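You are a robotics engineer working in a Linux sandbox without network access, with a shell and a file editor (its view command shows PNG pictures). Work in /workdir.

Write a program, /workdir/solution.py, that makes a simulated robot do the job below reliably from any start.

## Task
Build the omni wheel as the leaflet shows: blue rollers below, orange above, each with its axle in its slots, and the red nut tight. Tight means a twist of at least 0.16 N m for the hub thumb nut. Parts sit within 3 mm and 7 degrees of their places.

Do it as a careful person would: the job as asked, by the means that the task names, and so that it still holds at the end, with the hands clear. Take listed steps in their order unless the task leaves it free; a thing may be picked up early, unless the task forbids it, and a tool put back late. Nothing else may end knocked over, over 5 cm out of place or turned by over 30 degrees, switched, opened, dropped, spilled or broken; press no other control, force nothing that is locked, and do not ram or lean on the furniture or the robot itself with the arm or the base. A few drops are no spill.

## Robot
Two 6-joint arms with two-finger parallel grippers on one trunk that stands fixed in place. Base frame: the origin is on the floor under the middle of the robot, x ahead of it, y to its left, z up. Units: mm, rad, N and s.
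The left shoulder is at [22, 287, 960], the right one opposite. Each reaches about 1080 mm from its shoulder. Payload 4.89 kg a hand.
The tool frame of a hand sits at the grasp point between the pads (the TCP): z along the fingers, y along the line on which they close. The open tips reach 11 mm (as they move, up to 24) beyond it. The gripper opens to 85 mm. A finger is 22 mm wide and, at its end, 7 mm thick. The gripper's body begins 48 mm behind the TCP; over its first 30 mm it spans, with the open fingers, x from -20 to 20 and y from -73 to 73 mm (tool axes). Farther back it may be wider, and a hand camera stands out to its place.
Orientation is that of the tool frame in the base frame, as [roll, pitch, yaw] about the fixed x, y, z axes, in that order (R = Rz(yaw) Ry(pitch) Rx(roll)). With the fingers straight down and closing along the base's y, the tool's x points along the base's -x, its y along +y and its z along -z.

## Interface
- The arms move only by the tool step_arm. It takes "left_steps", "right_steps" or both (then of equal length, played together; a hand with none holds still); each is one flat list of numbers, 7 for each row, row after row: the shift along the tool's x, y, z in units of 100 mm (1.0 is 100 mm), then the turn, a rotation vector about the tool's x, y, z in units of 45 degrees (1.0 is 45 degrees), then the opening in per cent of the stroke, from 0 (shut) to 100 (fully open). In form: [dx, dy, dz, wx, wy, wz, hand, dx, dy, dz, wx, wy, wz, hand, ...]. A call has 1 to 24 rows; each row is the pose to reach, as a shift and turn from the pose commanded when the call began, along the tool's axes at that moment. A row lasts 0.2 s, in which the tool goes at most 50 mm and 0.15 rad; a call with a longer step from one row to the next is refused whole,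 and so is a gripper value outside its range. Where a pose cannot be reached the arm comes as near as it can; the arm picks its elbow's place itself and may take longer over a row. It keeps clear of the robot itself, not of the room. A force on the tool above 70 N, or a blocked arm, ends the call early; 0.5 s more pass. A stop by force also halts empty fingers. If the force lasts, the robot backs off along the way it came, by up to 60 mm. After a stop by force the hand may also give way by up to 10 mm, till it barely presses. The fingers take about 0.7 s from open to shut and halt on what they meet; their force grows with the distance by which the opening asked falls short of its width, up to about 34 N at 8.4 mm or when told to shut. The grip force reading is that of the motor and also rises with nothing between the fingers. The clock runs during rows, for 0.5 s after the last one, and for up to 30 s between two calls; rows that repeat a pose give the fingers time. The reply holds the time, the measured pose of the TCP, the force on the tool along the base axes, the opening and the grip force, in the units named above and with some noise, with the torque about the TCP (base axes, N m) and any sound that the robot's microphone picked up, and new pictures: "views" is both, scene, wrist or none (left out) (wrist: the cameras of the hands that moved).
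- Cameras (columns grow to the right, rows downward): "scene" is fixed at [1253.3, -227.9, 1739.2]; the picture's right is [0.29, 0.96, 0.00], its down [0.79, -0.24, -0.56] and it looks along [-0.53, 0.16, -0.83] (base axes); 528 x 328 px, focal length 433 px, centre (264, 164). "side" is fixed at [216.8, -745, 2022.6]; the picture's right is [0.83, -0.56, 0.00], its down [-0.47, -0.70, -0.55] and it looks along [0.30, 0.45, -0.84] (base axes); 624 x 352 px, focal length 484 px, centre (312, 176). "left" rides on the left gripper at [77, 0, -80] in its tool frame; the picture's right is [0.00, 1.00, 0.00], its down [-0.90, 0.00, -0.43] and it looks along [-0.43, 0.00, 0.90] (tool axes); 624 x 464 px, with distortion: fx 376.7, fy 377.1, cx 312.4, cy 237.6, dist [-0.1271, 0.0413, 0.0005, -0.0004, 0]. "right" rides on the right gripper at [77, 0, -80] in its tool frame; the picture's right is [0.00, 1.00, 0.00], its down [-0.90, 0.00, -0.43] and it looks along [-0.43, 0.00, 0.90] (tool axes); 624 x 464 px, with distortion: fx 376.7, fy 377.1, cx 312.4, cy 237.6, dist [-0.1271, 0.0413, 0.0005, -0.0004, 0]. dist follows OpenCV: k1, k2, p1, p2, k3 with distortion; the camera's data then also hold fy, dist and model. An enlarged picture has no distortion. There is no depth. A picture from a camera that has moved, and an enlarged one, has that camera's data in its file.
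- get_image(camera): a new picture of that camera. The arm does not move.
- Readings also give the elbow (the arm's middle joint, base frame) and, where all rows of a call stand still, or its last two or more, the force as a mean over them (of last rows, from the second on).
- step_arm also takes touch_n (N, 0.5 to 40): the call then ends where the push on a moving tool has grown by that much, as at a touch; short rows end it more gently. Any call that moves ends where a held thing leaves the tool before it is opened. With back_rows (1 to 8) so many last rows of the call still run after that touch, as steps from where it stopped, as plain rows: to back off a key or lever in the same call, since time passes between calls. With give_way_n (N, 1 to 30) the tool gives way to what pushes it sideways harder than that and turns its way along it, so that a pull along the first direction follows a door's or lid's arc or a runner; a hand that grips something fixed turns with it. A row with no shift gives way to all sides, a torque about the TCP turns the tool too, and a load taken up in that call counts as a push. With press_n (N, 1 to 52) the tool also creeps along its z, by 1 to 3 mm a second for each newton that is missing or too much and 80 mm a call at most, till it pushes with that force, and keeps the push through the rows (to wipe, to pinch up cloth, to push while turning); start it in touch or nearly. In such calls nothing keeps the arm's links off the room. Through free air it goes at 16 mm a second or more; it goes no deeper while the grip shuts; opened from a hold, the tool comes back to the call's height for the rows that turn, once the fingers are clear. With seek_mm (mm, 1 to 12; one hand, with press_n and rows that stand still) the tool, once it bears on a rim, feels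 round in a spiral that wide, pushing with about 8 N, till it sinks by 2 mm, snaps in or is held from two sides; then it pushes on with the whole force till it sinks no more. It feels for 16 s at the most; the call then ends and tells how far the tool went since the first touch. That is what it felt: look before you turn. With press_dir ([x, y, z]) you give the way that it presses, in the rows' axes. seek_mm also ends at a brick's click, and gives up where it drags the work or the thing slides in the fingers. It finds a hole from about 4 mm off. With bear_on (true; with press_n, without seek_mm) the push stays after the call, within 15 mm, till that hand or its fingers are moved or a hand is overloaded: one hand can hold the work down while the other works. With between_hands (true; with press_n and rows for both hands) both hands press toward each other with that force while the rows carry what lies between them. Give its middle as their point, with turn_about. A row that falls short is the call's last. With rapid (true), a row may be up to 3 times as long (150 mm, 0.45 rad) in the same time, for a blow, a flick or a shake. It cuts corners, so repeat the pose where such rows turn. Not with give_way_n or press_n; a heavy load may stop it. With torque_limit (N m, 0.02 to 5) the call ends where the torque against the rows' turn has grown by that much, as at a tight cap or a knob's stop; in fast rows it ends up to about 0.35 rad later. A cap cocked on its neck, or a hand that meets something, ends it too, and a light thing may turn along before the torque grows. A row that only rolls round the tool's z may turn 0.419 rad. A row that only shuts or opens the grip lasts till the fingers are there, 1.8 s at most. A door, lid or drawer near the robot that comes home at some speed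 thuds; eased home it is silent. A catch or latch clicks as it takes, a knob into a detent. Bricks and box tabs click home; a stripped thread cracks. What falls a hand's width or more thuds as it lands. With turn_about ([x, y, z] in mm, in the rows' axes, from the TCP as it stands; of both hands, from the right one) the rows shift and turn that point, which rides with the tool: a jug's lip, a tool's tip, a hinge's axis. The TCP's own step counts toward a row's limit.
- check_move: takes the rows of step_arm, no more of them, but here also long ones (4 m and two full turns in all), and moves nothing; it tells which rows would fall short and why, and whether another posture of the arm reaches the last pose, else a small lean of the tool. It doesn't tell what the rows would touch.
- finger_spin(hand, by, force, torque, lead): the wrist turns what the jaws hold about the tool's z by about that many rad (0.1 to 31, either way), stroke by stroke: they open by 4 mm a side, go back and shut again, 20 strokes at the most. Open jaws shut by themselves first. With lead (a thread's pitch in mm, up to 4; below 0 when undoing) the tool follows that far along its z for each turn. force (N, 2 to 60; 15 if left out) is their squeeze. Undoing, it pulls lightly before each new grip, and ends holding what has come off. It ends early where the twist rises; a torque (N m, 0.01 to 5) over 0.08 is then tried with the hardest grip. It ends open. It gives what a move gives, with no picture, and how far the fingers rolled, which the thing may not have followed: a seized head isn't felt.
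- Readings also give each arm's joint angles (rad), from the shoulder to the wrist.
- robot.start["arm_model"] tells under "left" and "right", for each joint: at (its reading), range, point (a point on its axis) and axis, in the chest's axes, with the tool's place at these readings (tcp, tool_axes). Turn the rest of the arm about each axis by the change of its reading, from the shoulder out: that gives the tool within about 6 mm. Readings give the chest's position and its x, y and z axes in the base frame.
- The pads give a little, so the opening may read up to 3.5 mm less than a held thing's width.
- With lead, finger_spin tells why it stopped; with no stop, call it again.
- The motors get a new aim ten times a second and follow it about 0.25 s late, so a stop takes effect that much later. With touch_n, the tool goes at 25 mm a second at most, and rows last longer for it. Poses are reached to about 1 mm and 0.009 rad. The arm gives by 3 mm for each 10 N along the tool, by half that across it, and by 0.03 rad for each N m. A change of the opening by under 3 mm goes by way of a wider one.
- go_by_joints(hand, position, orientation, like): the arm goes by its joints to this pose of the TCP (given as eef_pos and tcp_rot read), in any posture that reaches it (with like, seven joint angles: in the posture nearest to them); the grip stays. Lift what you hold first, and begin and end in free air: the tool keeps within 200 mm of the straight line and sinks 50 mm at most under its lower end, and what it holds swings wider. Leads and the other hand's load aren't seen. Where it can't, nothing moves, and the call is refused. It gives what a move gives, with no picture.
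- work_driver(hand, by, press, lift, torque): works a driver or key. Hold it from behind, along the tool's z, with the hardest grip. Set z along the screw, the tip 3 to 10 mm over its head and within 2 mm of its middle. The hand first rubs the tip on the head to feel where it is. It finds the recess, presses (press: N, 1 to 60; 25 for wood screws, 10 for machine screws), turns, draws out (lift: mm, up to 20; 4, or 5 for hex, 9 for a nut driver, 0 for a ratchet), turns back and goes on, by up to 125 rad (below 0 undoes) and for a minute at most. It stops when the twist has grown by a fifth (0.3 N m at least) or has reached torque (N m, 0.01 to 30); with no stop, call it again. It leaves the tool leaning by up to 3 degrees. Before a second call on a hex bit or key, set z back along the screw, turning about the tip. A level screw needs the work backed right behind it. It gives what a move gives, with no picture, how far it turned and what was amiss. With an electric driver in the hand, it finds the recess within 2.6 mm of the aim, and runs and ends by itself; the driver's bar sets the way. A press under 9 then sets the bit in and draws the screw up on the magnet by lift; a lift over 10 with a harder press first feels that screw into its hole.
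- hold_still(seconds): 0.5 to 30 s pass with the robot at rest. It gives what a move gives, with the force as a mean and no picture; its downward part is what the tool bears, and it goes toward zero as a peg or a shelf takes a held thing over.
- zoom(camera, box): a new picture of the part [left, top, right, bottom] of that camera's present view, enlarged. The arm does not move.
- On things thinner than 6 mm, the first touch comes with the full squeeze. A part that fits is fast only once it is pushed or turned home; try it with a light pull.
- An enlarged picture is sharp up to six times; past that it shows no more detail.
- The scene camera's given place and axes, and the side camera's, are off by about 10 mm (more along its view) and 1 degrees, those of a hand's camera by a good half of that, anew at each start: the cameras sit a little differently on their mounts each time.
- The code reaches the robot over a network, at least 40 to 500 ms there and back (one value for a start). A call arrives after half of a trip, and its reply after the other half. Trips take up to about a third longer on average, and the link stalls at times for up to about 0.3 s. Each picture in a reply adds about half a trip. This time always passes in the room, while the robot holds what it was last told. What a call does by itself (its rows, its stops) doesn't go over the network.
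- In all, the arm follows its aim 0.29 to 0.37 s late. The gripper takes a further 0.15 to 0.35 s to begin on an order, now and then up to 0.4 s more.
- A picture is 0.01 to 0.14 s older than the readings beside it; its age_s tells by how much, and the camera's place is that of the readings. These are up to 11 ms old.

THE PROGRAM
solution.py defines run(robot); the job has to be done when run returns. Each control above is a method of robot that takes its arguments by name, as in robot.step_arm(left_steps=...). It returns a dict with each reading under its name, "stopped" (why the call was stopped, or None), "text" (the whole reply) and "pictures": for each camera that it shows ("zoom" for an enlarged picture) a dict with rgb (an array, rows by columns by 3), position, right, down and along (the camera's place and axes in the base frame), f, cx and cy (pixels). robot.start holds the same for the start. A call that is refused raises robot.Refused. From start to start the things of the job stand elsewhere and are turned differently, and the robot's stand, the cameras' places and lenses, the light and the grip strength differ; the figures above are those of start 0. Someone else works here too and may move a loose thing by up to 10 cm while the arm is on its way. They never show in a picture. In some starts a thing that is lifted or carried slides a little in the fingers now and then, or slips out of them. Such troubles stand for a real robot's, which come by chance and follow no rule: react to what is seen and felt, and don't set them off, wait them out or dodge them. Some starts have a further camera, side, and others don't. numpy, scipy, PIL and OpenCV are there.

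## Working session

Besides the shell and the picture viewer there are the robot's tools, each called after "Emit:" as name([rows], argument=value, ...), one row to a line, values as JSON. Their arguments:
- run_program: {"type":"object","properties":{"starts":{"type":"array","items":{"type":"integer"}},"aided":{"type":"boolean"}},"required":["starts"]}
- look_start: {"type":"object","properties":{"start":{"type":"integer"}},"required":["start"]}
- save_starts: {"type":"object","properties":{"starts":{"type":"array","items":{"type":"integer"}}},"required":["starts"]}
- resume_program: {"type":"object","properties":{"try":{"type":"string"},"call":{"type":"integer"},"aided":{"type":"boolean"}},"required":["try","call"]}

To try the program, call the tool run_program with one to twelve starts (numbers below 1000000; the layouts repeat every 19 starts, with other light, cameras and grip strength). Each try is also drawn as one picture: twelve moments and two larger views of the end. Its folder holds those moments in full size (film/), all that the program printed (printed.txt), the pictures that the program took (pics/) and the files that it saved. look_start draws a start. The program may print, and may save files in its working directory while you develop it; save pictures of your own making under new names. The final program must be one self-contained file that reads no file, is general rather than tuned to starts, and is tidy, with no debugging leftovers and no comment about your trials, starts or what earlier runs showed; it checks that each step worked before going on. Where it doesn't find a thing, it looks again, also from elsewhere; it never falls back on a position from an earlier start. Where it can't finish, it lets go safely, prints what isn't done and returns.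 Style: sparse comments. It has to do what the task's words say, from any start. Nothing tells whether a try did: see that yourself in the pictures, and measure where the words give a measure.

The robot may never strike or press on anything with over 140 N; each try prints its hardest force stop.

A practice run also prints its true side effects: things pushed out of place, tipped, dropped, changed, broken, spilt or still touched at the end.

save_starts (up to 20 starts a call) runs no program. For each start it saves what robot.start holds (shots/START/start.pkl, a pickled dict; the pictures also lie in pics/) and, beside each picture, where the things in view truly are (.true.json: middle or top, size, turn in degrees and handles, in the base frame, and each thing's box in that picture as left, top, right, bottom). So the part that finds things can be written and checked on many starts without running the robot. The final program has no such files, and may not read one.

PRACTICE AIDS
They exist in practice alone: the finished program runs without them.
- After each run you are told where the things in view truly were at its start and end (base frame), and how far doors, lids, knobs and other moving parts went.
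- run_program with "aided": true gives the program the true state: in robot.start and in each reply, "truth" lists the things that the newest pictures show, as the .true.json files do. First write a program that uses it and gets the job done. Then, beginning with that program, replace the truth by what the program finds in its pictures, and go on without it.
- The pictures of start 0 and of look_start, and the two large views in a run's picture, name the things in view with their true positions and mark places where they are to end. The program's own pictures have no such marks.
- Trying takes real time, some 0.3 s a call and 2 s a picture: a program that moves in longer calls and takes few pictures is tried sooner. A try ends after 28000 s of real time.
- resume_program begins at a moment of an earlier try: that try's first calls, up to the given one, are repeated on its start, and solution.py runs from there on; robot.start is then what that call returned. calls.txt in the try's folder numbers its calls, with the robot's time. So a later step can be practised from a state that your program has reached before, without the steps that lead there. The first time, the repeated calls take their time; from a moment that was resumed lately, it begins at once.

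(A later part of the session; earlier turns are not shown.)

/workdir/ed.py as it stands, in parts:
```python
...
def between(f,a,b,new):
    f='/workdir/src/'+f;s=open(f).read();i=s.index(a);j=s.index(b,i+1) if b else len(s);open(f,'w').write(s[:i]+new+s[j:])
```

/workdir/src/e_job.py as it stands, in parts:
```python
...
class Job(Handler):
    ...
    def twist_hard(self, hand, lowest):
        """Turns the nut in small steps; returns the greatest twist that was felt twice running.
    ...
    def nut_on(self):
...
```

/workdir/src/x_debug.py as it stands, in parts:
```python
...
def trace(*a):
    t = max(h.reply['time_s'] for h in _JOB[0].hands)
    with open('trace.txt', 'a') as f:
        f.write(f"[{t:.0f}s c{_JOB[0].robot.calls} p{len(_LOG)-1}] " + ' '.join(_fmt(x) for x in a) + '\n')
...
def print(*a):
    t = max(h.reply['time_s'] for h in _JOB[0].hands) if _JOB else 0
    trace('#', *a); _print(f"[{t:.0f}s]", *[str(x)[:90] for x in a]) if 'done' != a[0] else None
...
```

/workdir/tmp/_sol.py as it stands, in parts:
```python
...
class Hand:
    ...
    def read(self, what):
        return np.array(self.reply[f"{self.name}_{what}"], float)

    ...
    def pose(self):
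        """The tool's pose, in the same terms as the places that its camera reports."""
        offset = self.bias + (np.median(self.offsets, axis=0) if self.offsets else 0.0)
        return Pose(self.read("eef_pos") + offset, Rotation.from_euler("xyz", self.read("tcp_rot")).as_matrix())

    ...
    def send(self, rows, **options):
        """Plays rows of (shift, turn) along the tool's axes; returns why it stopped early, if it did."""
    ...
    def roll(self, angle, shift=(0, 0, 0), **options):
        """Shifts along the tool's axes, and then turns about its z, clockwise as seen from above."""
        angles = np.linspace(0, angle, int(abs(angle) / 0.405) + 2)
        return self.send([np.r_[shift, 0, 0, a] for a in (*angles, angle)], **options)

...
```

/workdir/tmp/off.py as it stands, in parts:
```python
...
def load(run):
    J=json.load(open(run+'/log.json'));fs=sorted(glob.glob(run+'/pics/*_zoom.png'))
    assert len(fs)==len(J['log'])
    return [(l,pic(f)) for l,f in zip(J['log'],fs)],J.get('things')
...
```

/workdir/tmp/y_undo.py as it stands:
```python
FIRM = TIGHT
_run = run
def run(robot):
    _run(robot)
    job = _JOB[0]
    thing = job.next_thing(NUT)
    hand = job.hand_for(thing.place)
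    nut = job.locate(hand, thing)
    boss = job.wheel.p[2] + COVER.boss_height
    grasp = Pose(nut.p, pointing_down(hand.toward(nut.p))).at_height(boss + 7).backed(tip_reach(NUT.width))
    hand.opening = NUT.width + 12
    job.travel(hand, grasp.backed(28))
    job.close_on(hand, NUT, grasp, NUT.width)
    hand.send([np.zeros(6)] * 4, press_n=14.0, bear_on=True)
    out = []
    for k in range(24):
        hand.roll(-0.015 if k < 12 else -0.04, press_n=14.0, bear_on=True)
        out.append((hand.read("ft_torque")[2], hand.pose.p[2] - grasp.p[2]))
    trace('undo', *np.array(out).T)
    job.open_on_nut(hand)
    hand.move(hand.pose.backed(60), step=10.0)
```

```bash
cd /workdir; grep -h "stroke" runs/017_start3[57]/trace.txt | cut -c1-130; sed -n 405,412p runs/017_start37/calls.txt | cut -c1-200; python3 - <<'EOF'
import pickle,glob
for f in sorted(glob.glob('/workdir/shots/*/start.pkl'))[:1]:
    s=pickle.load(open(f,'rb')); print([k for k in s if k not in('pictures','text')])
EOF
```

```text
[734s c381 p85] stroke [ 2.98 2.25 -1. ] -2.6 [ 2.4 1.6 12.2] [0.17 0.05 0.04]
[747s c386 p85] stroke [ 0.58 -1.45 -0.9 ] -2.6 [-2.3 -6.4 11.4] [0.01 0.11 0.04]
[761s c391 p85] stroke [ 0.68 -0.05 -2.6 ] -2.6 [ 0.1 -3. 11. ] [-0.04 0.06 0.02]
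[774s c396 p85] stroke [ 0.68 -0.75 -2.4 ] -2.6 [ 0.8 0.8 12.4] [0. 0.09 0.03]
[788s c401 p85] stroke [ 0.68 -0.15 -3. ] -2.6 [-0.1 -0.8 12.4] [-0.07 0.13 0.05]
[801s c406 p85] stroke [ 0.68 0.35 -1.1 ] -2.6 [-1.6 -2.1 10.9] [-0.05 0.12 0.01]
[815s c411 p85] stroke [ 0.48 0.15 -2.6 ] -2.6 [ 0.6 -0.4 10.5] [ 0.02 -0.07 0. ]
[825s c416 p85] stroke [ 0.38 0.05 -2.6 ] 1.62 [0.4 0. 0.5] [ 0.01 -0.13 0.09]
[848s c430 p85] stroke [ 0.68 0.65 -0.7 ] 2.59 [-0.4 -0.6 -0.1] [ 0. 0.04 -0.09]
[614s c383 p91] stroke [-0.56 -0.15 -1.32] -2.6 [-3.1 -3.3 11.5] [-0.06 0.12 0.04]
[626s c388 p91] stroke [-0.56 0.55 -1.52] -2.6 [-2.4 -0.8 13.2] [-0.02 0.14 0.02]
[639s c393 p91] stroke [-0.56 0.25 -2.62] -2.61 [-3.6 -0.7 11. ] [-0.06 0.14 0.05]
[651s c398 p91] stroke [ 1.64 1.85 -1.32] -2.6 [ 2.5 4.9 12.4] [ 0.07 -0.07 0.04]
[665s c403 p91] stroke [ 0.54 0.85 -3.02] -2.6 [ 0.8 0.1 10.6] [-0.01 0.08 0.01]
[677s c408 p91] stroke [ 0.04 -0.05 -1.42] -2.6 [-2.7 0. 11.8] [-0.04 0.09 0.09]
[689s c413 p91] stroke [ 0.24 0.85 -2.52] -2.6 [ 1. 0.4 12.5] [0. 0.09 0. ]
[700s c418 p91] stroke [-0.46 0.55 -1.12] 1.69 [-0.6 -1.1 0.5] [-0.02 -0.01 -0.08]
[722s c434 p91] stroke [ 0.34 -0.15 -1.82] 2.59 [0.6 1.4 0.1] [ 0.04 0.01 -0.04]
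405 667.9 s step_arm
406 671.6 s step_arm
407 673.0 s step_arm
408 677.1 s step_arm
409 678.7 s step_arm
410 680.0 s step_arm
411 683.6 s step_arm
412 685.3 s step_arm
['stopped', 'time_s', 'left_eef_pos', 'left_tcp_rot', 'left_wrist_force', 'left_ft_torque', 'left_finger_gap', 'left_gripper_force', 'left_joint angles', 'left_elbow', 'right_eef_pos', 'right_tcp_rot', 'right_wrist_force', 'right_ft_torque', 'right_finger_gap', 'right_gripper_force', 'right_joint angles', 'right_elbow', 'chest position', 'chest axes', 'arm_model']
```

```bash
cd /workdir; cp -r src tmp/src_v3; cat > tmp/e1.py <<'EOF'
from ed import *
between('e_job.py', "    def twist_hard(self", "    def nut_on(self", '''    def twist_hard(self, hand, lowest):
        """Turns the nut in small steps; returns the greatest twist that was felt twice running.

        The push grows where the wheel spins along, and eases where the fingers slide down the nut.
        It ends where they reach `lowest`, as rubbing on the cover would pass for twist.
        """
        push, twists, held = 10.0, [0.0], 0.0
        hand.send([np.zeros(6)] * 4, press_n=push, bear_on=True)
        log = []
        for count in range(18):
            height = hand.pose.p[2]
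            hand.roll(0.03, press_n=push, bear_on=True)
            log.append((push, hand.read("ft_torque")[2], hand.pose.p[2] - lowest))
            if hand.pose.p[2] < lowest:
                break
            twists.append(hand.read("ft_torque")[2])
            held = max(held, min(twists[-2:]))
            if held > FIRM or count > 7 and max(twists[-3:]) < 0.12:
                break
            if height - hand.pose.p[2] > 0.35:
                push = max(push - 2, 8.0)
            elif 0.15 < twists[-1] < twists[-2] + 0.03:
                push = min(push + 2, 22.0)
        trace("twists", held, *np.array(log).T)
        return held

''')
EOF
python3 -c "import sys; sys.path.insert(0,'/workdir'); exec(open('tmp/e1.py').read())"
sed -i 's/^FIRM = TIGHT$//; s/press_n=14.0/press_n=10.0/g' tmp/y_undo.py
./mk.sh src/x_debug.py tmp/y_undo.py
```

```text
1629 solution.py
```

Emit:
run_program(starts=[35,37,24,14])

```text
start 35: the program crashed; ended at 4059 s after 2171 calls; force stops 0; side effects: omni nut is still touched; picture: runs/018_start35/film.png
truly, at the start (base frame, mm): hub plate middle [810.0, 85.0, 776.0], turned -104.0 degrees; black spoke plate middle [893.0, 320.0, 764.0], turned 42.0 degrees; cover plate middle [890.0, -121.0, 758.0], turned -99.0 degrees; blue roller middle [695.0, 548.0, 751.0], turned -143.0 degrees; blue roller middle [680.0, 383.0, 751.0], turned 123.0 degrees; blue roller middle [922.0, -12.0, 750.0], turned -58.0 degrees; blue roller middle [915.0, -323.0, 751.0], turned 84.0 degrees; blue roller middle [774.0, 195.0, 751.0], turned 75.0 degrees; orange roller middle [968.0, 93.0, 751.0], turned 30.0 degrees; orange roller middle [777.0, 513.0, 751.0], turned 135.0 degrees; orange roller middle [683.0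, -125.0, 751.0], turned -8.0 degrees; orange roller middle [683.0, 84.0, 751.0], turned 59.0 degrees; orange roller middle [973.0, -274.0, 751.0], turned -175.0 degrees; hub thumb nut middle [686.0, -211.0, 748.0], turned -100.0 degrees; omni spoke board middle [850.0, 358.0, 746.0], turned -90.0 degrees
truly, at the end (base frame, mm): hub plate middle [753.0, 63.0, 776.0], turned 175.0 degrees; black spoke plate middle [752.0, 63.0, 771.0], turned -41.0 degrees; cover plate middle [750.0, 63.0, 788.0], turned 175.0 degrees; blue roller middle [740.0, 114.0, 752.0], turned 103.0 degrees; blue roller middle [797.0, 91.0, 752.0], turned 31.0 degrees; blue roller middle [732.0, 15.0, 752.0], turned -113.0 degrees; blue roller middle [699.0, 67.0, 752.0], turned -5.0 degrees; blue roller middle [792.0, 29.0, 752.0], turned -40.0 degrees; orange roller middle [764.0, 12.0, 775.0], turned -77.0 degrees; orange roller middle [773.0, 111.0, 775.0], turned 67.0 degrees; orange roller middle [713.0, 98.0, 775.0], turned -41.0 degrees; orange roller middle [805.0, 58.0, 775.0], turned -5.0 degrees; orange roller middle [707.0, 35.0, 775.0], turned 32.0 degrees; hub thumb nut middle [752.0, 63.0, 807.0], turned -1.0 degrees; omni cover board middle [847.0, -160.0, 746.0], turned -90.0 degrees; omni spoke board middle [850.0, 358.0, 746.0], turned -90.0 degrees
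[103s] Trying again: trouble with the hub plate: it left the fingers.
[484s] Trying again: trouble with the orange roller: stopped in row 10 (right hand): the held thi
[577s] Trying again: trouble with the thumb nut: stopped in row 7 (right hand): the held thing le
[2864s] Trying again: the fingers shut to 17 mm on the thumb nut.
[3152s] Trying again: the fingers shut to 16 mm on the thumb nut.
[3245s] Trying again: the fingers shut to 17 mm on the thumb nut.
[3267s] Trying again: the fingers shut to 17 mm on the thumb nut.
[3639s] Trying again: the fingers shut to 16 mm on the thumb nut.
[3661s] Trying again: the fingers shut to 16 mm on the thumb nut.
[3684s] Trying again: the fingers shut to 24 mm on the thumb nut.
[3705s] Trying again: the fingers shut to 24 mm on the thumb nut.
[3740s] Trying again: the fingers shut to 17 mm on the thumb nut.
[4040s] Not done: the nut (the fingers shut to 16 mm on the thumb nut).
Traceback (most recent call last):
  File "solution.py", line 1621, in run
    job.close_on(hand, NUT, grasp, NUT.width)
    ~~~~~~~~~~~~^^^^^^^^^^^^^^^^^^^^^^^^^^^^^
  File "solution.py", line 1161, in close_on
    hand.shut_on(part, width)
    ~~~~~~~~~~~~^^^^^^^^^^^^^
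  File "solution.py", line 707, in shut_on
    raise Trouble(f"the fingers shut to {self.gap:.0f} mm on the {part.name}")
<run_path>.Trouble: the fingers shut to 24 mm on the thumb nut

start 37: the program ran to its end; ended at 771 s after 459 calls; force stops 0; side effects: none; picture: runs/018_start37/film.png
truly, at the start (base frame, mm): hub plate middle [774.0, 25.0, 776.0], turned -84.0 degrees; black spoke plate middle [805.0, 408.0, 764.0], turned 97.0 degrees; cover plate middle [769.0, -229.0, 758.0], turned -178.0 degrees; blue roller middle [764.0, 249.0, 759.0], turned 67.0 degrees; blue roller middle [731.0, 164.0, 751.0], turned 144.0 degrees; blue roller middle [904.0, -350.0, 750.0], turned -9.0 degrees; blue roller middle [582.0, -246.0, 751.0], turned -163.0 degrees; blue roller middle [632.0, 494.0, 751.0], turned 39.0 degrees; orange roller middle [796.0, 142.0, 751.0], turned -158.0 degrees; orange roller middle [603.0, 383.0, 751.0], turned 11.0 degrees; orange roller middle [606.0, -4.0, 751.0], turned 86.0 degrees; orange roller middle [658.0, 126.0, 751.0], turned -84.0 degrees; orange roller middle [689.0, -464.0, 751.0], turned -79.0 degrees; hub thumb nut middle [728.0, -336.0, 756.0], turned -128.0 degrees; omni cover board middle [751.0, -230.0, 746.0], turned -86.0 degrees; omni spoke board middle [770.0, 315.0, 746.0], turned -90.0 degrees
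truly, at the end (base frame, mm): hub plate middle [752.0, 15.0, 776.0], turned -66.0 degrees; black spoke plate middle [752.0, 13.0, 771.0], turned 78.0 degrees; cover plate middle [751.0, 12.0, 788.0], turned -138.0 degrees; blue roller middle [764.0, 65.0, 752.0], turned 77.0 degrees; blue roller middle [707.0, 40.0, 752.0], turned 149.0 degrees; blue roller middle [774.0, -35.0, 752.0], turned -66.0 degrees; blue roller middle [713.0, -22.0, 752.0], turned -138.0 degrees; blue roller middle [805.0, 19.0, 752.0], turned -174.0 degrees; orange roller middle [732.0, 62.0, 775.0], turned -67.0 degrees; orange roller middle [741.0, -38.0, 775.0], turned 77.0 degrees; orange roller middle [700.0, 8.0, 775.0], turned 5.0 degrees; orange roller middle [792.0, 48.0, 775.0], turned -139.0 degrees; orange roller middle [797.0, -13.0, 775.0], turned -31.0 degrees; hub thumb nut middle [752.0, 13.0, 806.0], turned -67.0 degrees; omni wheel leaflet middle [1010.0, 37.0, 873.0], turned -91.0 degrees; omni cover board middle [751.0, -230.0, 746.0], turned -86.0 degrees
[152s] Trying again: trouble with the blue roller: stopped in row 22 (left hand): the held thing 
[173s] Trying again: the fingers met something 10 mm above the blue roller.
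[272s] Trying again: trouble with the blue roller: stopped in row 12 (left hand): the held thing 
[721s] The wheel is built and its nut is tight.

start 24: the program ran to its end; ended at 756 s after 431 calls; force stops 0; side effects: none; picture: runs/018_start24/film.png
truly, at the start (base frame, mm): hub plate middle [751.0, 99.0, 776.0], turned -71.0 degrees; black spoke plate middle [695.0, 361.0, 764.0], turned -169.0 degrees; cover plate middle [762.0, -112.0, 758.0], turned -101.0 degrees; blue roller middle [717.0, 565.0, 751.0], turned 19.0 degrees; blue roller middle [681.0, 485.0, 759.0], turned 13.0 degrees; blue roller middle [565.0, 169.0, 751.0], turned -137.0 degrees; blue roller middle [538.0, -196.0, 751.0], turned -11.0 degrees; blue roller middle [589.0, 102.0, 751.0], turned 84.0 degrees; orange roller middle [737.0, 243.0, 759.0], turned 73.0 degrees; orange roller middle [545.0, 337.0, 751.0], turned 123.0 degrees; orange roller middle [815.0, -228.0, 759.0], turned 177.0 degrees; orange roller middle [557.0, -335.0, 751.0], turned 85.0 degrees; orange roller middle [549.0, 29.0, 751.0], turned 5.0 degrees; hub thumb nut middle [696.0, -270.0, 756.0], turned 102.0 degrees; omni cover board middle [719.0, -149.0, 746.0], turned -92.0 degrees; omni spoke board middle [703.0, 359.0, 746.0], turned -92.0 degrees
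truly, at the end (base frame, mm): hub plate middle [718.0, 76.0, 776.0], turned -67.0 degrees; black spoke plate middle [718.0, 75.0, 771.0], turned 149.0 degrees; cover plate middle [719.0, 74.0, 788.0], turned -67.0 degrees; blue roller middle [771.0, 79.0, 752.0], turned 4.0 degrees; blue roller middle [730.0, 126.0, 752.0], turned 77.0 degrees; blue roller middle [679.0, 40.0, 752.0], turned -139.0 degrees; blue roller middle [738.0, 26.0, 752.0], turned -67.0 degrees; blue roller middle [673.0, 102.0, 752.0], turned 149.0 degrees; orange roller middle [698.0, 123.0, 775.0], turned 113.0 degrees; orange roller middle [758.0, 110.0, 775.0], turned 41.0 degrees; orange roller middle [706.0, 24.0, 775.0], turned 77.0 degrees; orange roller middle [764.0, 48.0, 775.0], turned 148.0 degrees; orange roller middle [666.0, 71.0, 775.0], turned 5.0 degrees; hub thumb nut middle [719.0, 75.0, 806.0], turned 106.0 degrees; omni wheel leaflet middle [958.0, 100.0, 873.0], turned -90.0 degrees; omni cover board middle [719.0, -149.0, 746.0], turned -92.0 degrees
[148s] Trying again: the blue roller does not go into its slots.
[699s] The wheel is built and its nut is tight.

start 14: the program ran to its end; ended at 684 s after 380 calls; force stops 0; side effects: none; picture: runs/018_start14/film.png
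truly, at the start (base frame, mm): hub plate middle [760.0, 87.0, 776.0], turned -98.0 degrees; black spoke plate middle [817.0, 234.0, 764.0], turned 92.0 degrees; cover plate middle [835.0, -352.0, 756.0], turned -16.0 degrees; blue roller middle [639.0, 284.0, 759.0], turned 119.0 degrees; blue roller middle [685.0, 367.0, 759.0], turned -11.0 degrees; blue roller middle [591.0, -9.0, 751.0], turned -14.0 degrees; blue roller middle [675.0, -159.0, 759.0], turned -91.0 degrees; blue roller middle [709.0, 473.0, 750.0], turned -65.0 degrees; orange roller middle [660.0, -46.0, 751.0], turned -109.0 degrees; orange roller middle [577.0, 283.0, 751.0], turned -49.0 degrees; orange roller middle [747.0, -93.0, 759.0], turned 119.0 degrees; orange roller middle [584.0, -131.0, 751.0], turned -122.0 degrees; orange roller middle [591.0, -215.0, 751.0], turned 114.0 degrees; hub thumb nut middle [876.0, 15.0, 748.0], turned -76.0 degrees; omni cover board middle [748.0, -210.0, 746.0], turned -90.0 degrees; omni spoke board middle [742.0, 326.0, 746.0], turned -89.0 degrees
truly, at the end (base frame, mm): hub plate middle [719.0, 61.0, 776.0], turned -85.0 degrees; black spoke plate middle [719.0, 59.0, 771.0], turned 60.0 degrees; cover plate middle [719.0, 58.0, 788.0], turned -83.0 degrees; blue roller middle [684.0, 99.0, 752.0], turned 131.0 degrees; blue roller middle [746.0, 105.0, 752.0], turned -121.0 degrees; blue roller middle [671.0, 39.0, 752.0], turned 23.0 degrees; blue roller middle [724.0, 7.0, 752.0], turned -85.0 degrees; blue roller middle [771.0, 48.0, 752.0], turned 167.0 degrees; orange roller middle [692.0, 14.0, 775.0], turned -121.0 degrees; orange roller middle [668.0, 70.0, 775.0], turned 167.0 degrees; orange roller middle [754.0, 20.0, 775.0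], turned 132.0 degrees; orange roller middle [767.0, 81.0, 775.0], turned 23.0 degrees; orange roller middle [714.0, 112.0, 775.0], turned 96.0 degrees; hub thumb nut middle [719.0, 59.0, 806.0], turned -95.0 degrees; omni wheel leaflet middle [1008.0, 50.0, 873.0], turned -90.0 degrees; omni spoke board middle [742.0, 326.0, 746.0], turned -89.0 degrees
[632s] The wheel is built and its nut is tight.
```

```bash
cd /workdir; grep -v "carry\|pocket" runs/018_start35/trace.txt | awk -F'[[s]' '$2>=560 && $2<1150' | cut -c1-300 | sed 's/; the commanded pose is now the measured one//' | head -70
```

```text
[562s c308 p74] plate [-0.07 -0.11 9.12] 0.16 [0. 0.01 1. ]
[562s c308 p74] # done layer orange roller cover plate
[565s c310 p75] nut [ -55.54 -274.81 -39.8 ] -57.8 [-0.02 -0.02 1. ]
[565s c310 p75] pick right thumb nut [ 686. -210. 750.]
[575s c315 p76]   held [-0.88 0. 19.86] [ 0. 0. -1.] 31.4 tool [-0.02 0.01 -1. ]
[577s c316 p76]   ! right stopped in row 7 (right hand): the held thing left the tool {}
[577s c316 p76] # Trying again: trouble with the thumb nut: stopped in row 7 (right hand): the held thing left the tool.
[587s c324 p79] nut [ -32.55 -297.22 -39.54] -57.54 [ 0.03 -0.04 1. ]
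[587s c324 p79] pick right thumb nut [ 709. -233. 750.]
[601s c329 p80]   held [-1.01 0. 22.56] [-0. 0. -1.] 31.8 tool [ 0.01 0. -1. ]
[617s c336 p81] mount [-0.15 -0.39 -2.34] [-1.79 0.33 22.54] [ 0.01 -0.01 -1. ] False
[624s c342 p83] nut [-0.35 0.32 17.94] -0.06 [-0.01 0. 1. ]
[639s c348 p83]   ! right stopped in row 8 (right hand): the torque grew by the amount asked {}
[639s c348 p83] stroke [ 0.79 -0.52 -7.83] 0.23 [-0.6 0.6 2.2] [-0.05 0.01 0.01]
[662s c362 p83] twists 0.09 [10. 10. 10. 10. 10. 10. 10. 10. 10.] [0.04 0.03 0.05 0.03 0.05 0.05 0.09 0.09 0.03] [4.87 4.87 4.87 4.77 4.77 4.67 4.67 4.57 4.57]
[674s c367 p83]   ! right stopped in row 11 (right hand): the torque grew by the amount asked {}
[674s c367 p83] stroke [ 0.19 -0.72 -7.73] -0.92 [-0.4 0.6 0.2] [ 0. 0.01 -0.02]
[697s c381 p83] twists 0.04 [10. 10. 10. 10. 10. 10. 10. 10. 10.] [ 0. 0.06 0.04 -0.03 0.03 0.06 0.01 0.02 0.05] [5.27 5.17 5.17 5.07 5.07 4.97 4.87 4.67 4.37]
[710s c386 p83]   ! right stopped in row 13 (right hand): the torque grew by the amount asked {}
[710s c386 p83] stroke [ 0.39 0.58 -7.73] -1.82 [-0.2 0. 1.1] [-0.01 0.02 -0.01]
[734s c400 p83] twists 0.06 [10. 10. 10. 10. 10. 10. 10. 10. 8.] [ 0.02 0.03 0.08 -0.02 0.06 0.08 0.05 0.01 0.06] [5.37 5.37 5.27 5.17 5.07 5.07 4.97 4.57 4.57]
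[746s c405 p83]   ! right stopped in row 15 (right hand): the torque grew by the amount asked {}
[746s c405 p83] stroke [-0.21 -0.92 -7.73] -2.35 [ 0.3 -0.8 1.2] [ 0. -0.03 -0.02]
[771s c419 p83] twists 0.06 [10. 10. 10. 10. 10. 10. 10. 10. 10.] [0.03 0.1 0.05 0.03 0.07 0.06 0.04 0.04 0.03] [5.27 5.27 5.17 5.17 5.07 4.97 4.77 4.67 4.57]
[783s c424 p83]   ! right stopped in row 12 (right hand): the torque grew by the amount asked {}
[783s c424 p83] stroke [-0.21 -0.02 -7.73] -1.58 [1. 0.8 2.6] [ 0.09 -0.04 -0.02]
[806s c438 p83] twists 0.05 [10. 10. 10. 10. 10. 10. 10. 10. 10.] [0.04 0.02 0.06 0.05 0.02 0.07 0.04 0.03 0.04] [5.87 5.77 5.77 5.67 5.67 5.67 5.57 5.57 5.47]
[819s c443 p83]   ! right stopped in row 12 (right hand): the torque grew by the amount asked {}
[819s c443 p83] stroke [ 0.39 -1.12 -7.53] -1.1 [0.2 0.8 3.1] [-0.01 -0.02 -0.02]
[843s c457 p83] twists 0.05 [10. 10. 10. 10. 10. 10. 10. 10. 10.] [ 0. 0.03 -0.02 0.06 0.05 0.04 0.07 0.05 0.04] [5.57 5.57 5.47 5.37 5.27 5.27 5.27 5.17 5.07]
[855s c462 p83]   ! right stopped in row 11 (right hand): the torque grew by the amount asked {}
[855s c462 p83] stroke [-0.31 -0.02 -7.53] -0.62 [0.1 0.2 2.8] [-0.04 0.03 -0.05]
[878s c476 p83] twists 0.03 [10. 10. 10. 10. 10. 10. 10. 10. 10.] [-0.01 0.04 0. 0.04 0.03 0.05 0.02 0.01 0.05] [4.87 4.77 4.67 4.67 4.47 4.47 4.37 4.37 4.27]
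[888s c481 p83]   ! right stopped in row 8 (right hand): the torque grew by the amount asked {}
[888s c481 p83] stroke [ 0.19 -0.12 -7.53] 0.29 [-0.8 0.1 2. ] [ 0.05 0.05 -0.02]
[911s c495 p83] twists 0.06 [10. 10. 10. 10. 10. 10. 10. 10. 8.] [0.02 0.03 0.08 0.06 0.06 0.02 0.02 0.05 0.03] [5.17 5.07 4.97 4.97 4.77 4.67 4.67 4.27 4.27]
[922s c500 p83]   ! right stopped in row 10 (right hand): the torque grew by the amount asked {}
[922s c500 p83] stroke [-0.21 -0.42 -7.83] -0.48 [0.3 0.2 1.4] [ 0.02 -0.02 0.02]
[946s c514 p83] twists 0.03 [10. 10. 10. 10. 10. 10. 10. 10. 10.] [0.01 0.02 0.06 0.03 0. 0. 0.03 0.02 0.04] [5.27 5.27 5.17 5.17 5.07 4.87 4.77 4.77 4.67]
[958s c519 p83]   ! right stopped in row 12 (right hand): the torque grew by the amount asked {}
[958s c519 p83] stroke [ 0.49 1.08 -7.73] -1.54 [-0.5 1.7 2.3] [ 0. 0.04 -0.02]
[982s c533 p83] twists 0.06 [10. 10. 10. 10. 10. 10. 10. 10. 10.] [0. 0.01 0.03 0. 0.04 0.07 0.06 0.08 0.03] [5.47 5.37 5.37 5.27 5.27 5.27 5.17 5.07 5.07]
[995s c538 p83]   ! right stopped in row 13 (right hand): the torque grew by the amount asked {}
[995s c538 p83] stroke [ 0.89 0.18 -7.83] -1.57 [ 0.7 -0.4 2.6] [ 0.03 -0.01 0.01]
[1019s c552 p83] twists 0.09 [10. 10. 10. 10. 10. 10. 10. 10. 10.] [ 0. 0.1 0.09 0.07 0.07 0.11 0.08 0.05 -0.01] [4.87 4.77 4.77 4.47 4.47 4.37 4.37 4.37 4.27]
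[1031s c557 p83]   ! right stopped in row 12 (right hand): the torque grew by the amount asked {}
[1031s c557 p83] stroke [-0.11 0.08 -7.83] -1.09 [1. 0.7 2.8] [-0.02 0.07 -0.01]
[1054s c571 p83] twists 0.06 [10. 10. 10. 10. 10. 10. 10. 10. 10.] [ 0.03 0.06 0.04 -0.02 0.04 0.01 0.03 0.06 0.07] [4.77 4.77 4.77 4.67 4.67 4.57 4.57 4.47 4.47]
[1074s c582 p85] nut [ 0.13 0.3 17.59] -0.41 [ 0.01 -0.02 1. ]
[1090s c587 p85]   ! right stopped in row 9 (right hand): the torque grew by the amount asked {}
[1090s c587 p85] stroke [ 0.31 -0.08 -7.53] -0.39 [ 0.1 -0.6 2.1] [ 0.05 -0.03 0.01]
[1113s c601 p85] twists 0.05 [10. 10. 10. 10. 10. 10. 10. 10. 10.] [0.02 0.06 0.04 0.04 0.02 0.08 0.05 0.05 0.03] [5.07 5.07 5.07 5.07 4.97 4.87 4.87 4.77 4.67]
[1126s c606 p85]   ! right stopped in row 13 (right hand): the torque grew by the amount asked {}
[1126s c606 p85] stroke [ 1.11 0.22 -7.73] -1.8 [-0.2 0.2 1.7] [0.03 0.05 0. ]
```

```bash
cd /workdir; grep -h " nut \[" runs/018_start35/trace.txt | cut -c1-110; grep -h "twists\|undo" runs/018_start{14,24,37}/trace.txt | cut -c1-330
```

```text
[565s c310 p75] nut [ -55.54 -274.81 -39.8 ] -57.8 [-0.02 -0.02 1. ]
[565s c310 p75] pick right thumb nut [ 686. -210. 750.]
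[587s c324 p79] nut [ -32.55 -297.22 -39.54] -57.54 [ 0.03 -0.04 1. ]
[587s c324 p79] pick right thumb nut [ 709. -233. 750.]
[624s c342 p83] nut [-0.35 0.32 17.94] -0.06 [-0.01 0. 1. ]
[1074s c582 p85] nut [ 0.13 0.3 17.59] -0.41 [ 0.01 -0.02 1. ]
[1523s c821 p87] nut [ 0.51 -0.77 18.1 ] 0.1 [-0. -0. 1.]
[1962s c1062 p89] nut [ 0.78 0.13 17.39] -0.61 [ 0.01 -0.03 1. ]
[2407s c1302 p91] nut [ 0.02 0.5 18.04] 0.04 [ 0. -0. 1.]
[2853s c1543 p93] nut [-0.1 -0.92 18.07] 0.07 [-0.03 -0.02 1. ]
[2874s c1553 p95] nut [-0.11 -0.6 18.27] 0.27 [-0.02 -0.02 1. ]
[3163s c1701 p97] nut [ 0.11 -0.28 18.36] 0.36 [-0.02 -0.01 1. ]
[3256s c1749 p99] nut [ 0.4 -0.41 18.52] 0.52 [-0.02 -0.01 1. ]
[3278s c1759 p101] nut [-0.12 -0.21 18.26] 0.26 [-0.01 0. 1. ]
[3650s c1960 p103] nut [-0.06 -0.59 18.23] 0.23 [-0.01 0. 1. ]
[3672s c1970 p105] nut [-0.42 0.01 18.04] 0.04 [-0.02 -0.02 1. ]
[3694s c1981 p107] nut [-0.41 -0.28 18.52] 0.52 [-0.01 -0. 1. ]
[3716s c1991 p109] nut [-0.25 -0.03 18.18] 0.18 [-0.02 -0.01 1. ]
[3752s c2006 p111] nut [-0.56 -0.53 18.12] 0.12 [-0.02 -0.01 1. ]
[621s c338 p70] twists 0.31 [10. 10. 12. 12. 12. 12. 10. 10.] [0.18 0.18 0.13 0.14 0.06 0.19 0.31 0.32] [5.13 4.93 4.63 4.33 4.03 3.63 3.53 3.53]
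[679s c377 p73] undo [-0.26 -0.25 -0.23 -0.21 -0.15 -0.15 -0.14 -0.11 -0.14 -0.15 -0.14 -0.08 -0.16 -0.36 -0.26 -0.3 -0.21 -0.2 -0.17 -0.13 -0.13 -0.13 -0.05 -0.01] [-0.14 -0.14 -0.34 -0.44 -0.64 -0.94 -1.04 -1.24 -1.34 -1.74 -1.84 -2.04 -2.24 -2.34 -2.34 -2.34 -2.34 -2.34 -2.34 -2.34 -2.34 -2.34 -2.34 -2.34]
[688s c387 p77] twists 0.32 [10. 10. 10. 10. 10. 10. 10.] [0.1 0.1 0.06 0.16 0.25 0.32 0.32] [5.54 5.24 4.94 4.84 4.54 4.44 4.34]
[750s c428 p80] undo [-0.32 -0.34 -0.26 -0.3 -0.29 -0.28 -0.33 -0.33 -0.33 -0.3 -0.32 -0.31 -0.29 -0.2 -0.26 -0.2 -0.16 -0.14 -0.12 -0.07 -0.04 -0.06 -0.1 -0.04] [-0.4 -0.4 -0.4 -0.4 -0.6 -0.6 -0.6 -0.7 -0.7 -0.7 -0.8 -0.8 -0.8 -0.9 -0.9 -0.9 -0.9 -0.9 -0.9 -0.9 -0.9 -0.9 -0.9 -1. ]
[685s c399 p83] twists 0.15 [10. 10. 8. 8. 8. 8. 8. 8. 8.] [ 0.15 0.15 0.13 0.14 0.12 0.08 0.07 -0.01 0.03] [5.36 4.56 4.26 3.96 3.56 3.26 2.96 2.56 2.16]
[710s c417 p83] twists 0.31 [10. 8. 8. 8. 8. 8. 10. 10.] [0.03 0.05 0.03 0.12 0.25 0.25 0.31 0.37] [4.76 4.36 4.06 3.86 3.76 3.86 3.66 3.46]
[766s c456 p86] undo [-0.14 -0.15 -0.14 -0.13 -0.1 -0.04 0.04 -0.11 -0.05 -0.1 -0.06 -0.08 0.02 -0.02 -0.25 -0.29 -0.2 -0.31 -0.33 -0.28 -0.28 -0.18 -0.18 -0.18] [ 0.73 0.43 0.23 0.03 -0.27 -0.67 -0.97 -1.17 -1.47 -1.77 -2.27 -2.47 -2.97 -3.47 -3.57 -3.77 -3.97 -3.97 -3.97 -4.07 -4.07 -4.07 -4.07 -4.07]
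```

View /workdir/runs/018_start35/film.png

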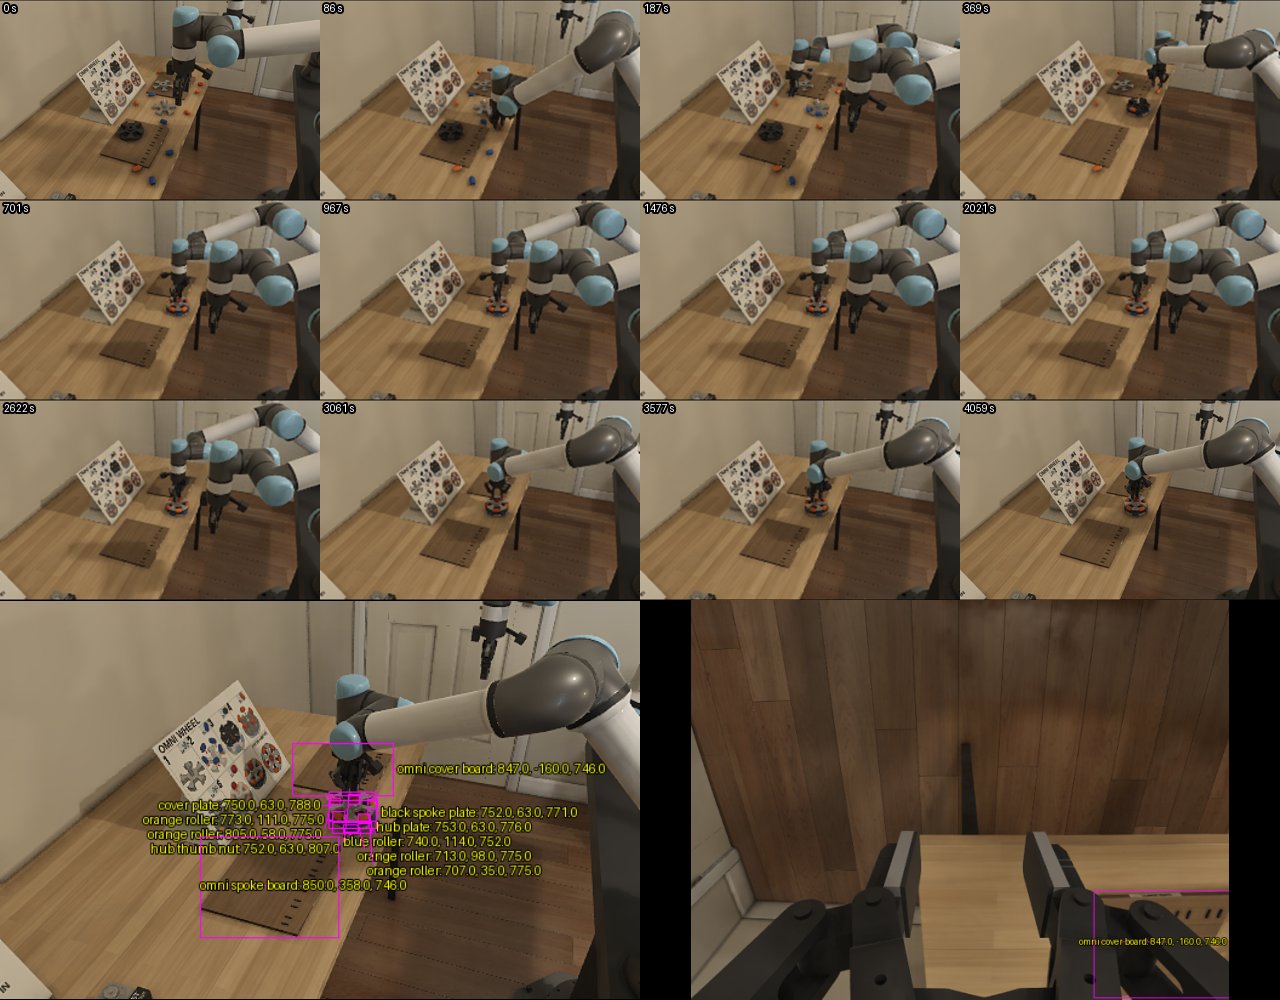

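```bash
cd /workdir; cat show.py | head -30; python3 show.py 018_start35 75 76 79 80 81 83 93 95 c=4 k=0.6
```

```text
import sys;sys.path.insert(0,'/workdir/tmp')
from off import *
a=sys.argv[1:];over=True;cols=3;k=1
if '-n' in a: a.remove('-n');over=False
for x in list(a):
    if x.startswith('k='): k=float(x[2:]);a.remove(x)
    if x.startswith('c='): cols=int(x[2:]);a.remove(x)
Run(a[0]).show([int(i) for i in a[1:]],cols,k,over=over)
```

View /workdir/tmp/m1.png

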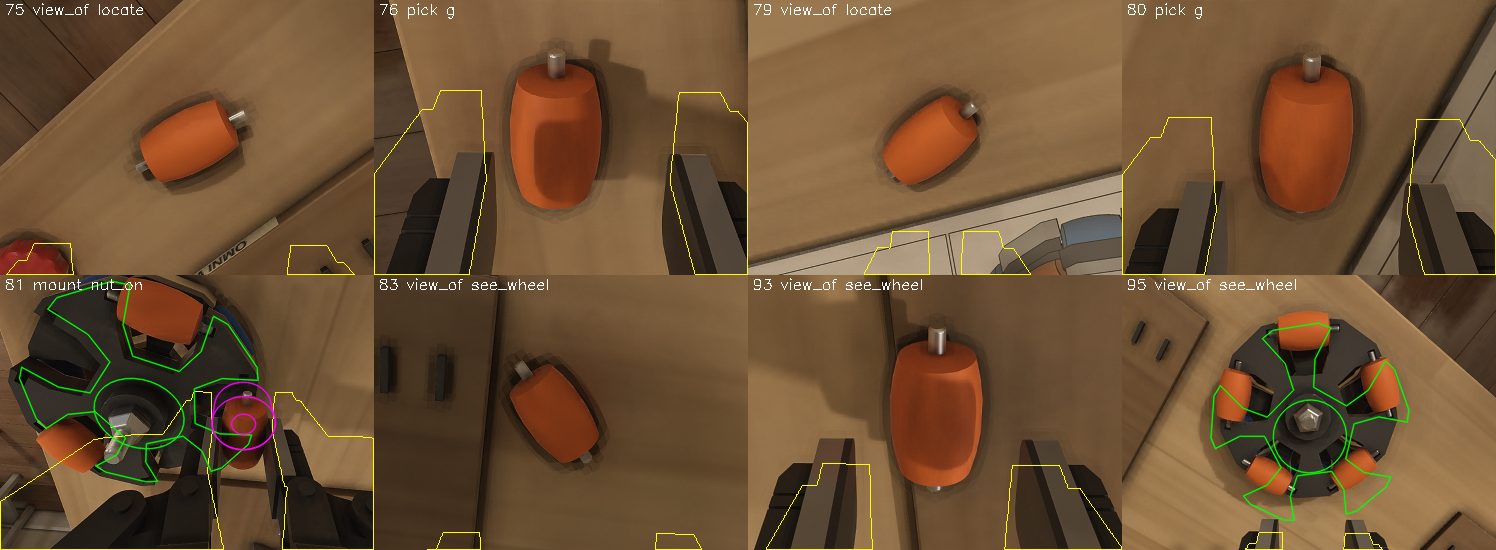

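```bash
cd /workdir; ls runs/018_start35/pics | grep png | sort -n | tr '\n' ' ' | cut -c1-2200
```

```text
000_left.png 000_right.png 000_scene.png 000_side.png 003_zoom.png 006_zoom.png 010_zoom.png 012_zoom.png 016_zoom.png 019_zoom.png 021_zoom.png 024_zoom.png 028_zoom.png 030_zoom.png 033_zoom.png 035_zoom.png 039_zoom.png 042_zoom.png 044_zoom.png 058_zoom.png 061_zoom.png 063_zoom.png 072_zoom.png 074_zoom.png 077_zoom.png 084_zoom.png 096_zoom.png 098_zoom.png 101_zoom.png 109_zoom.png 117_zoom.png 121_zoom.png 123_zoom.png 130_zoom.png 138_zoom.png 141_zoom.png 143_zoom.png 151_zoom.png 159_zoom.png 162_zoom.png 165_zoom.png 174_zoom.png 180_zoom.png 185_zoom.png 193_zoom.png 195_zoom.png 197_zoom.png 203_zoom.png 213_zoom.png 215_zoom.png 217_zoom.png 219_zoom.png 227_zoom.png 233_zoom.png 235_zoom.png 238_zoom.png 244_zoom.png 252_zoom.png 254_zoom.png 256_zoom.png 262_zoom.png 270_zoom.png 272_zoom.png 274_zoom.png 283_zoom.png 293_zoom.png 296_zoom.png 298_zoom.png 307_zoom.png 309_zoom.png 311_zoom.png 313_zoom.png 315_zoom.png 322_zoom.png 332_zoom.png 334_zoom.png 336_zoom.png 343_zoom.png 351_zoom.png 353_zoom.png 355_zoom.png 364_zoom.png 366_zoom.png 368_zoom.png 370_zoom.png 377_zoom.png 385_zoom.png 387_zoom.png 635_zoom.png 638_zoom.png 881_zoom.png 883_zoom.png 1127_zoom.png 1129_zoom.png 1371_zoom.png 1373_zoom.png 1615_zoom.png 1617_zoom.png 1625_zoom.png 1627_zoom.png 1775_zoom.png 1777_zoom.png 1824_zoom.png 1826_zoom.png 1834_zoom.png 1836_zoom.png 2037_zoom.png 2039_zoom.png 2047_zoom.png 2049_zoom.png 2058_zoom.png 2060_zoom.png 2068_zoom.png 2070_zoom.png 2083_zoom.png 2085_zoom.png 2248_zoom.png 
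```

```bash
cd /workdir; python3 - <<'EOF'
import cv2, numpy as np
ims=[]
for n in (353,355,364,366,368,370,377,385,387,1615,1617,2085):
    im=cv2.imread(f'runs/018_start35/pics/{n}_zoom.png'); im=cv2.resize(im,(468,348),interpolation=cv2.INTER_AREA)
    im=np.uint8(np.clip(im*1.4,0,255)); cv2.putText(im,str(n),(4,16),0,0.6,(255,255,255),1); ims.append(im)
cv2.imwrite('tmp/m1.png',np.vstack([np.hstack(ims[i:i+4]) for i in (0,4,8)]))
EOF
```

```text
(no output)
```

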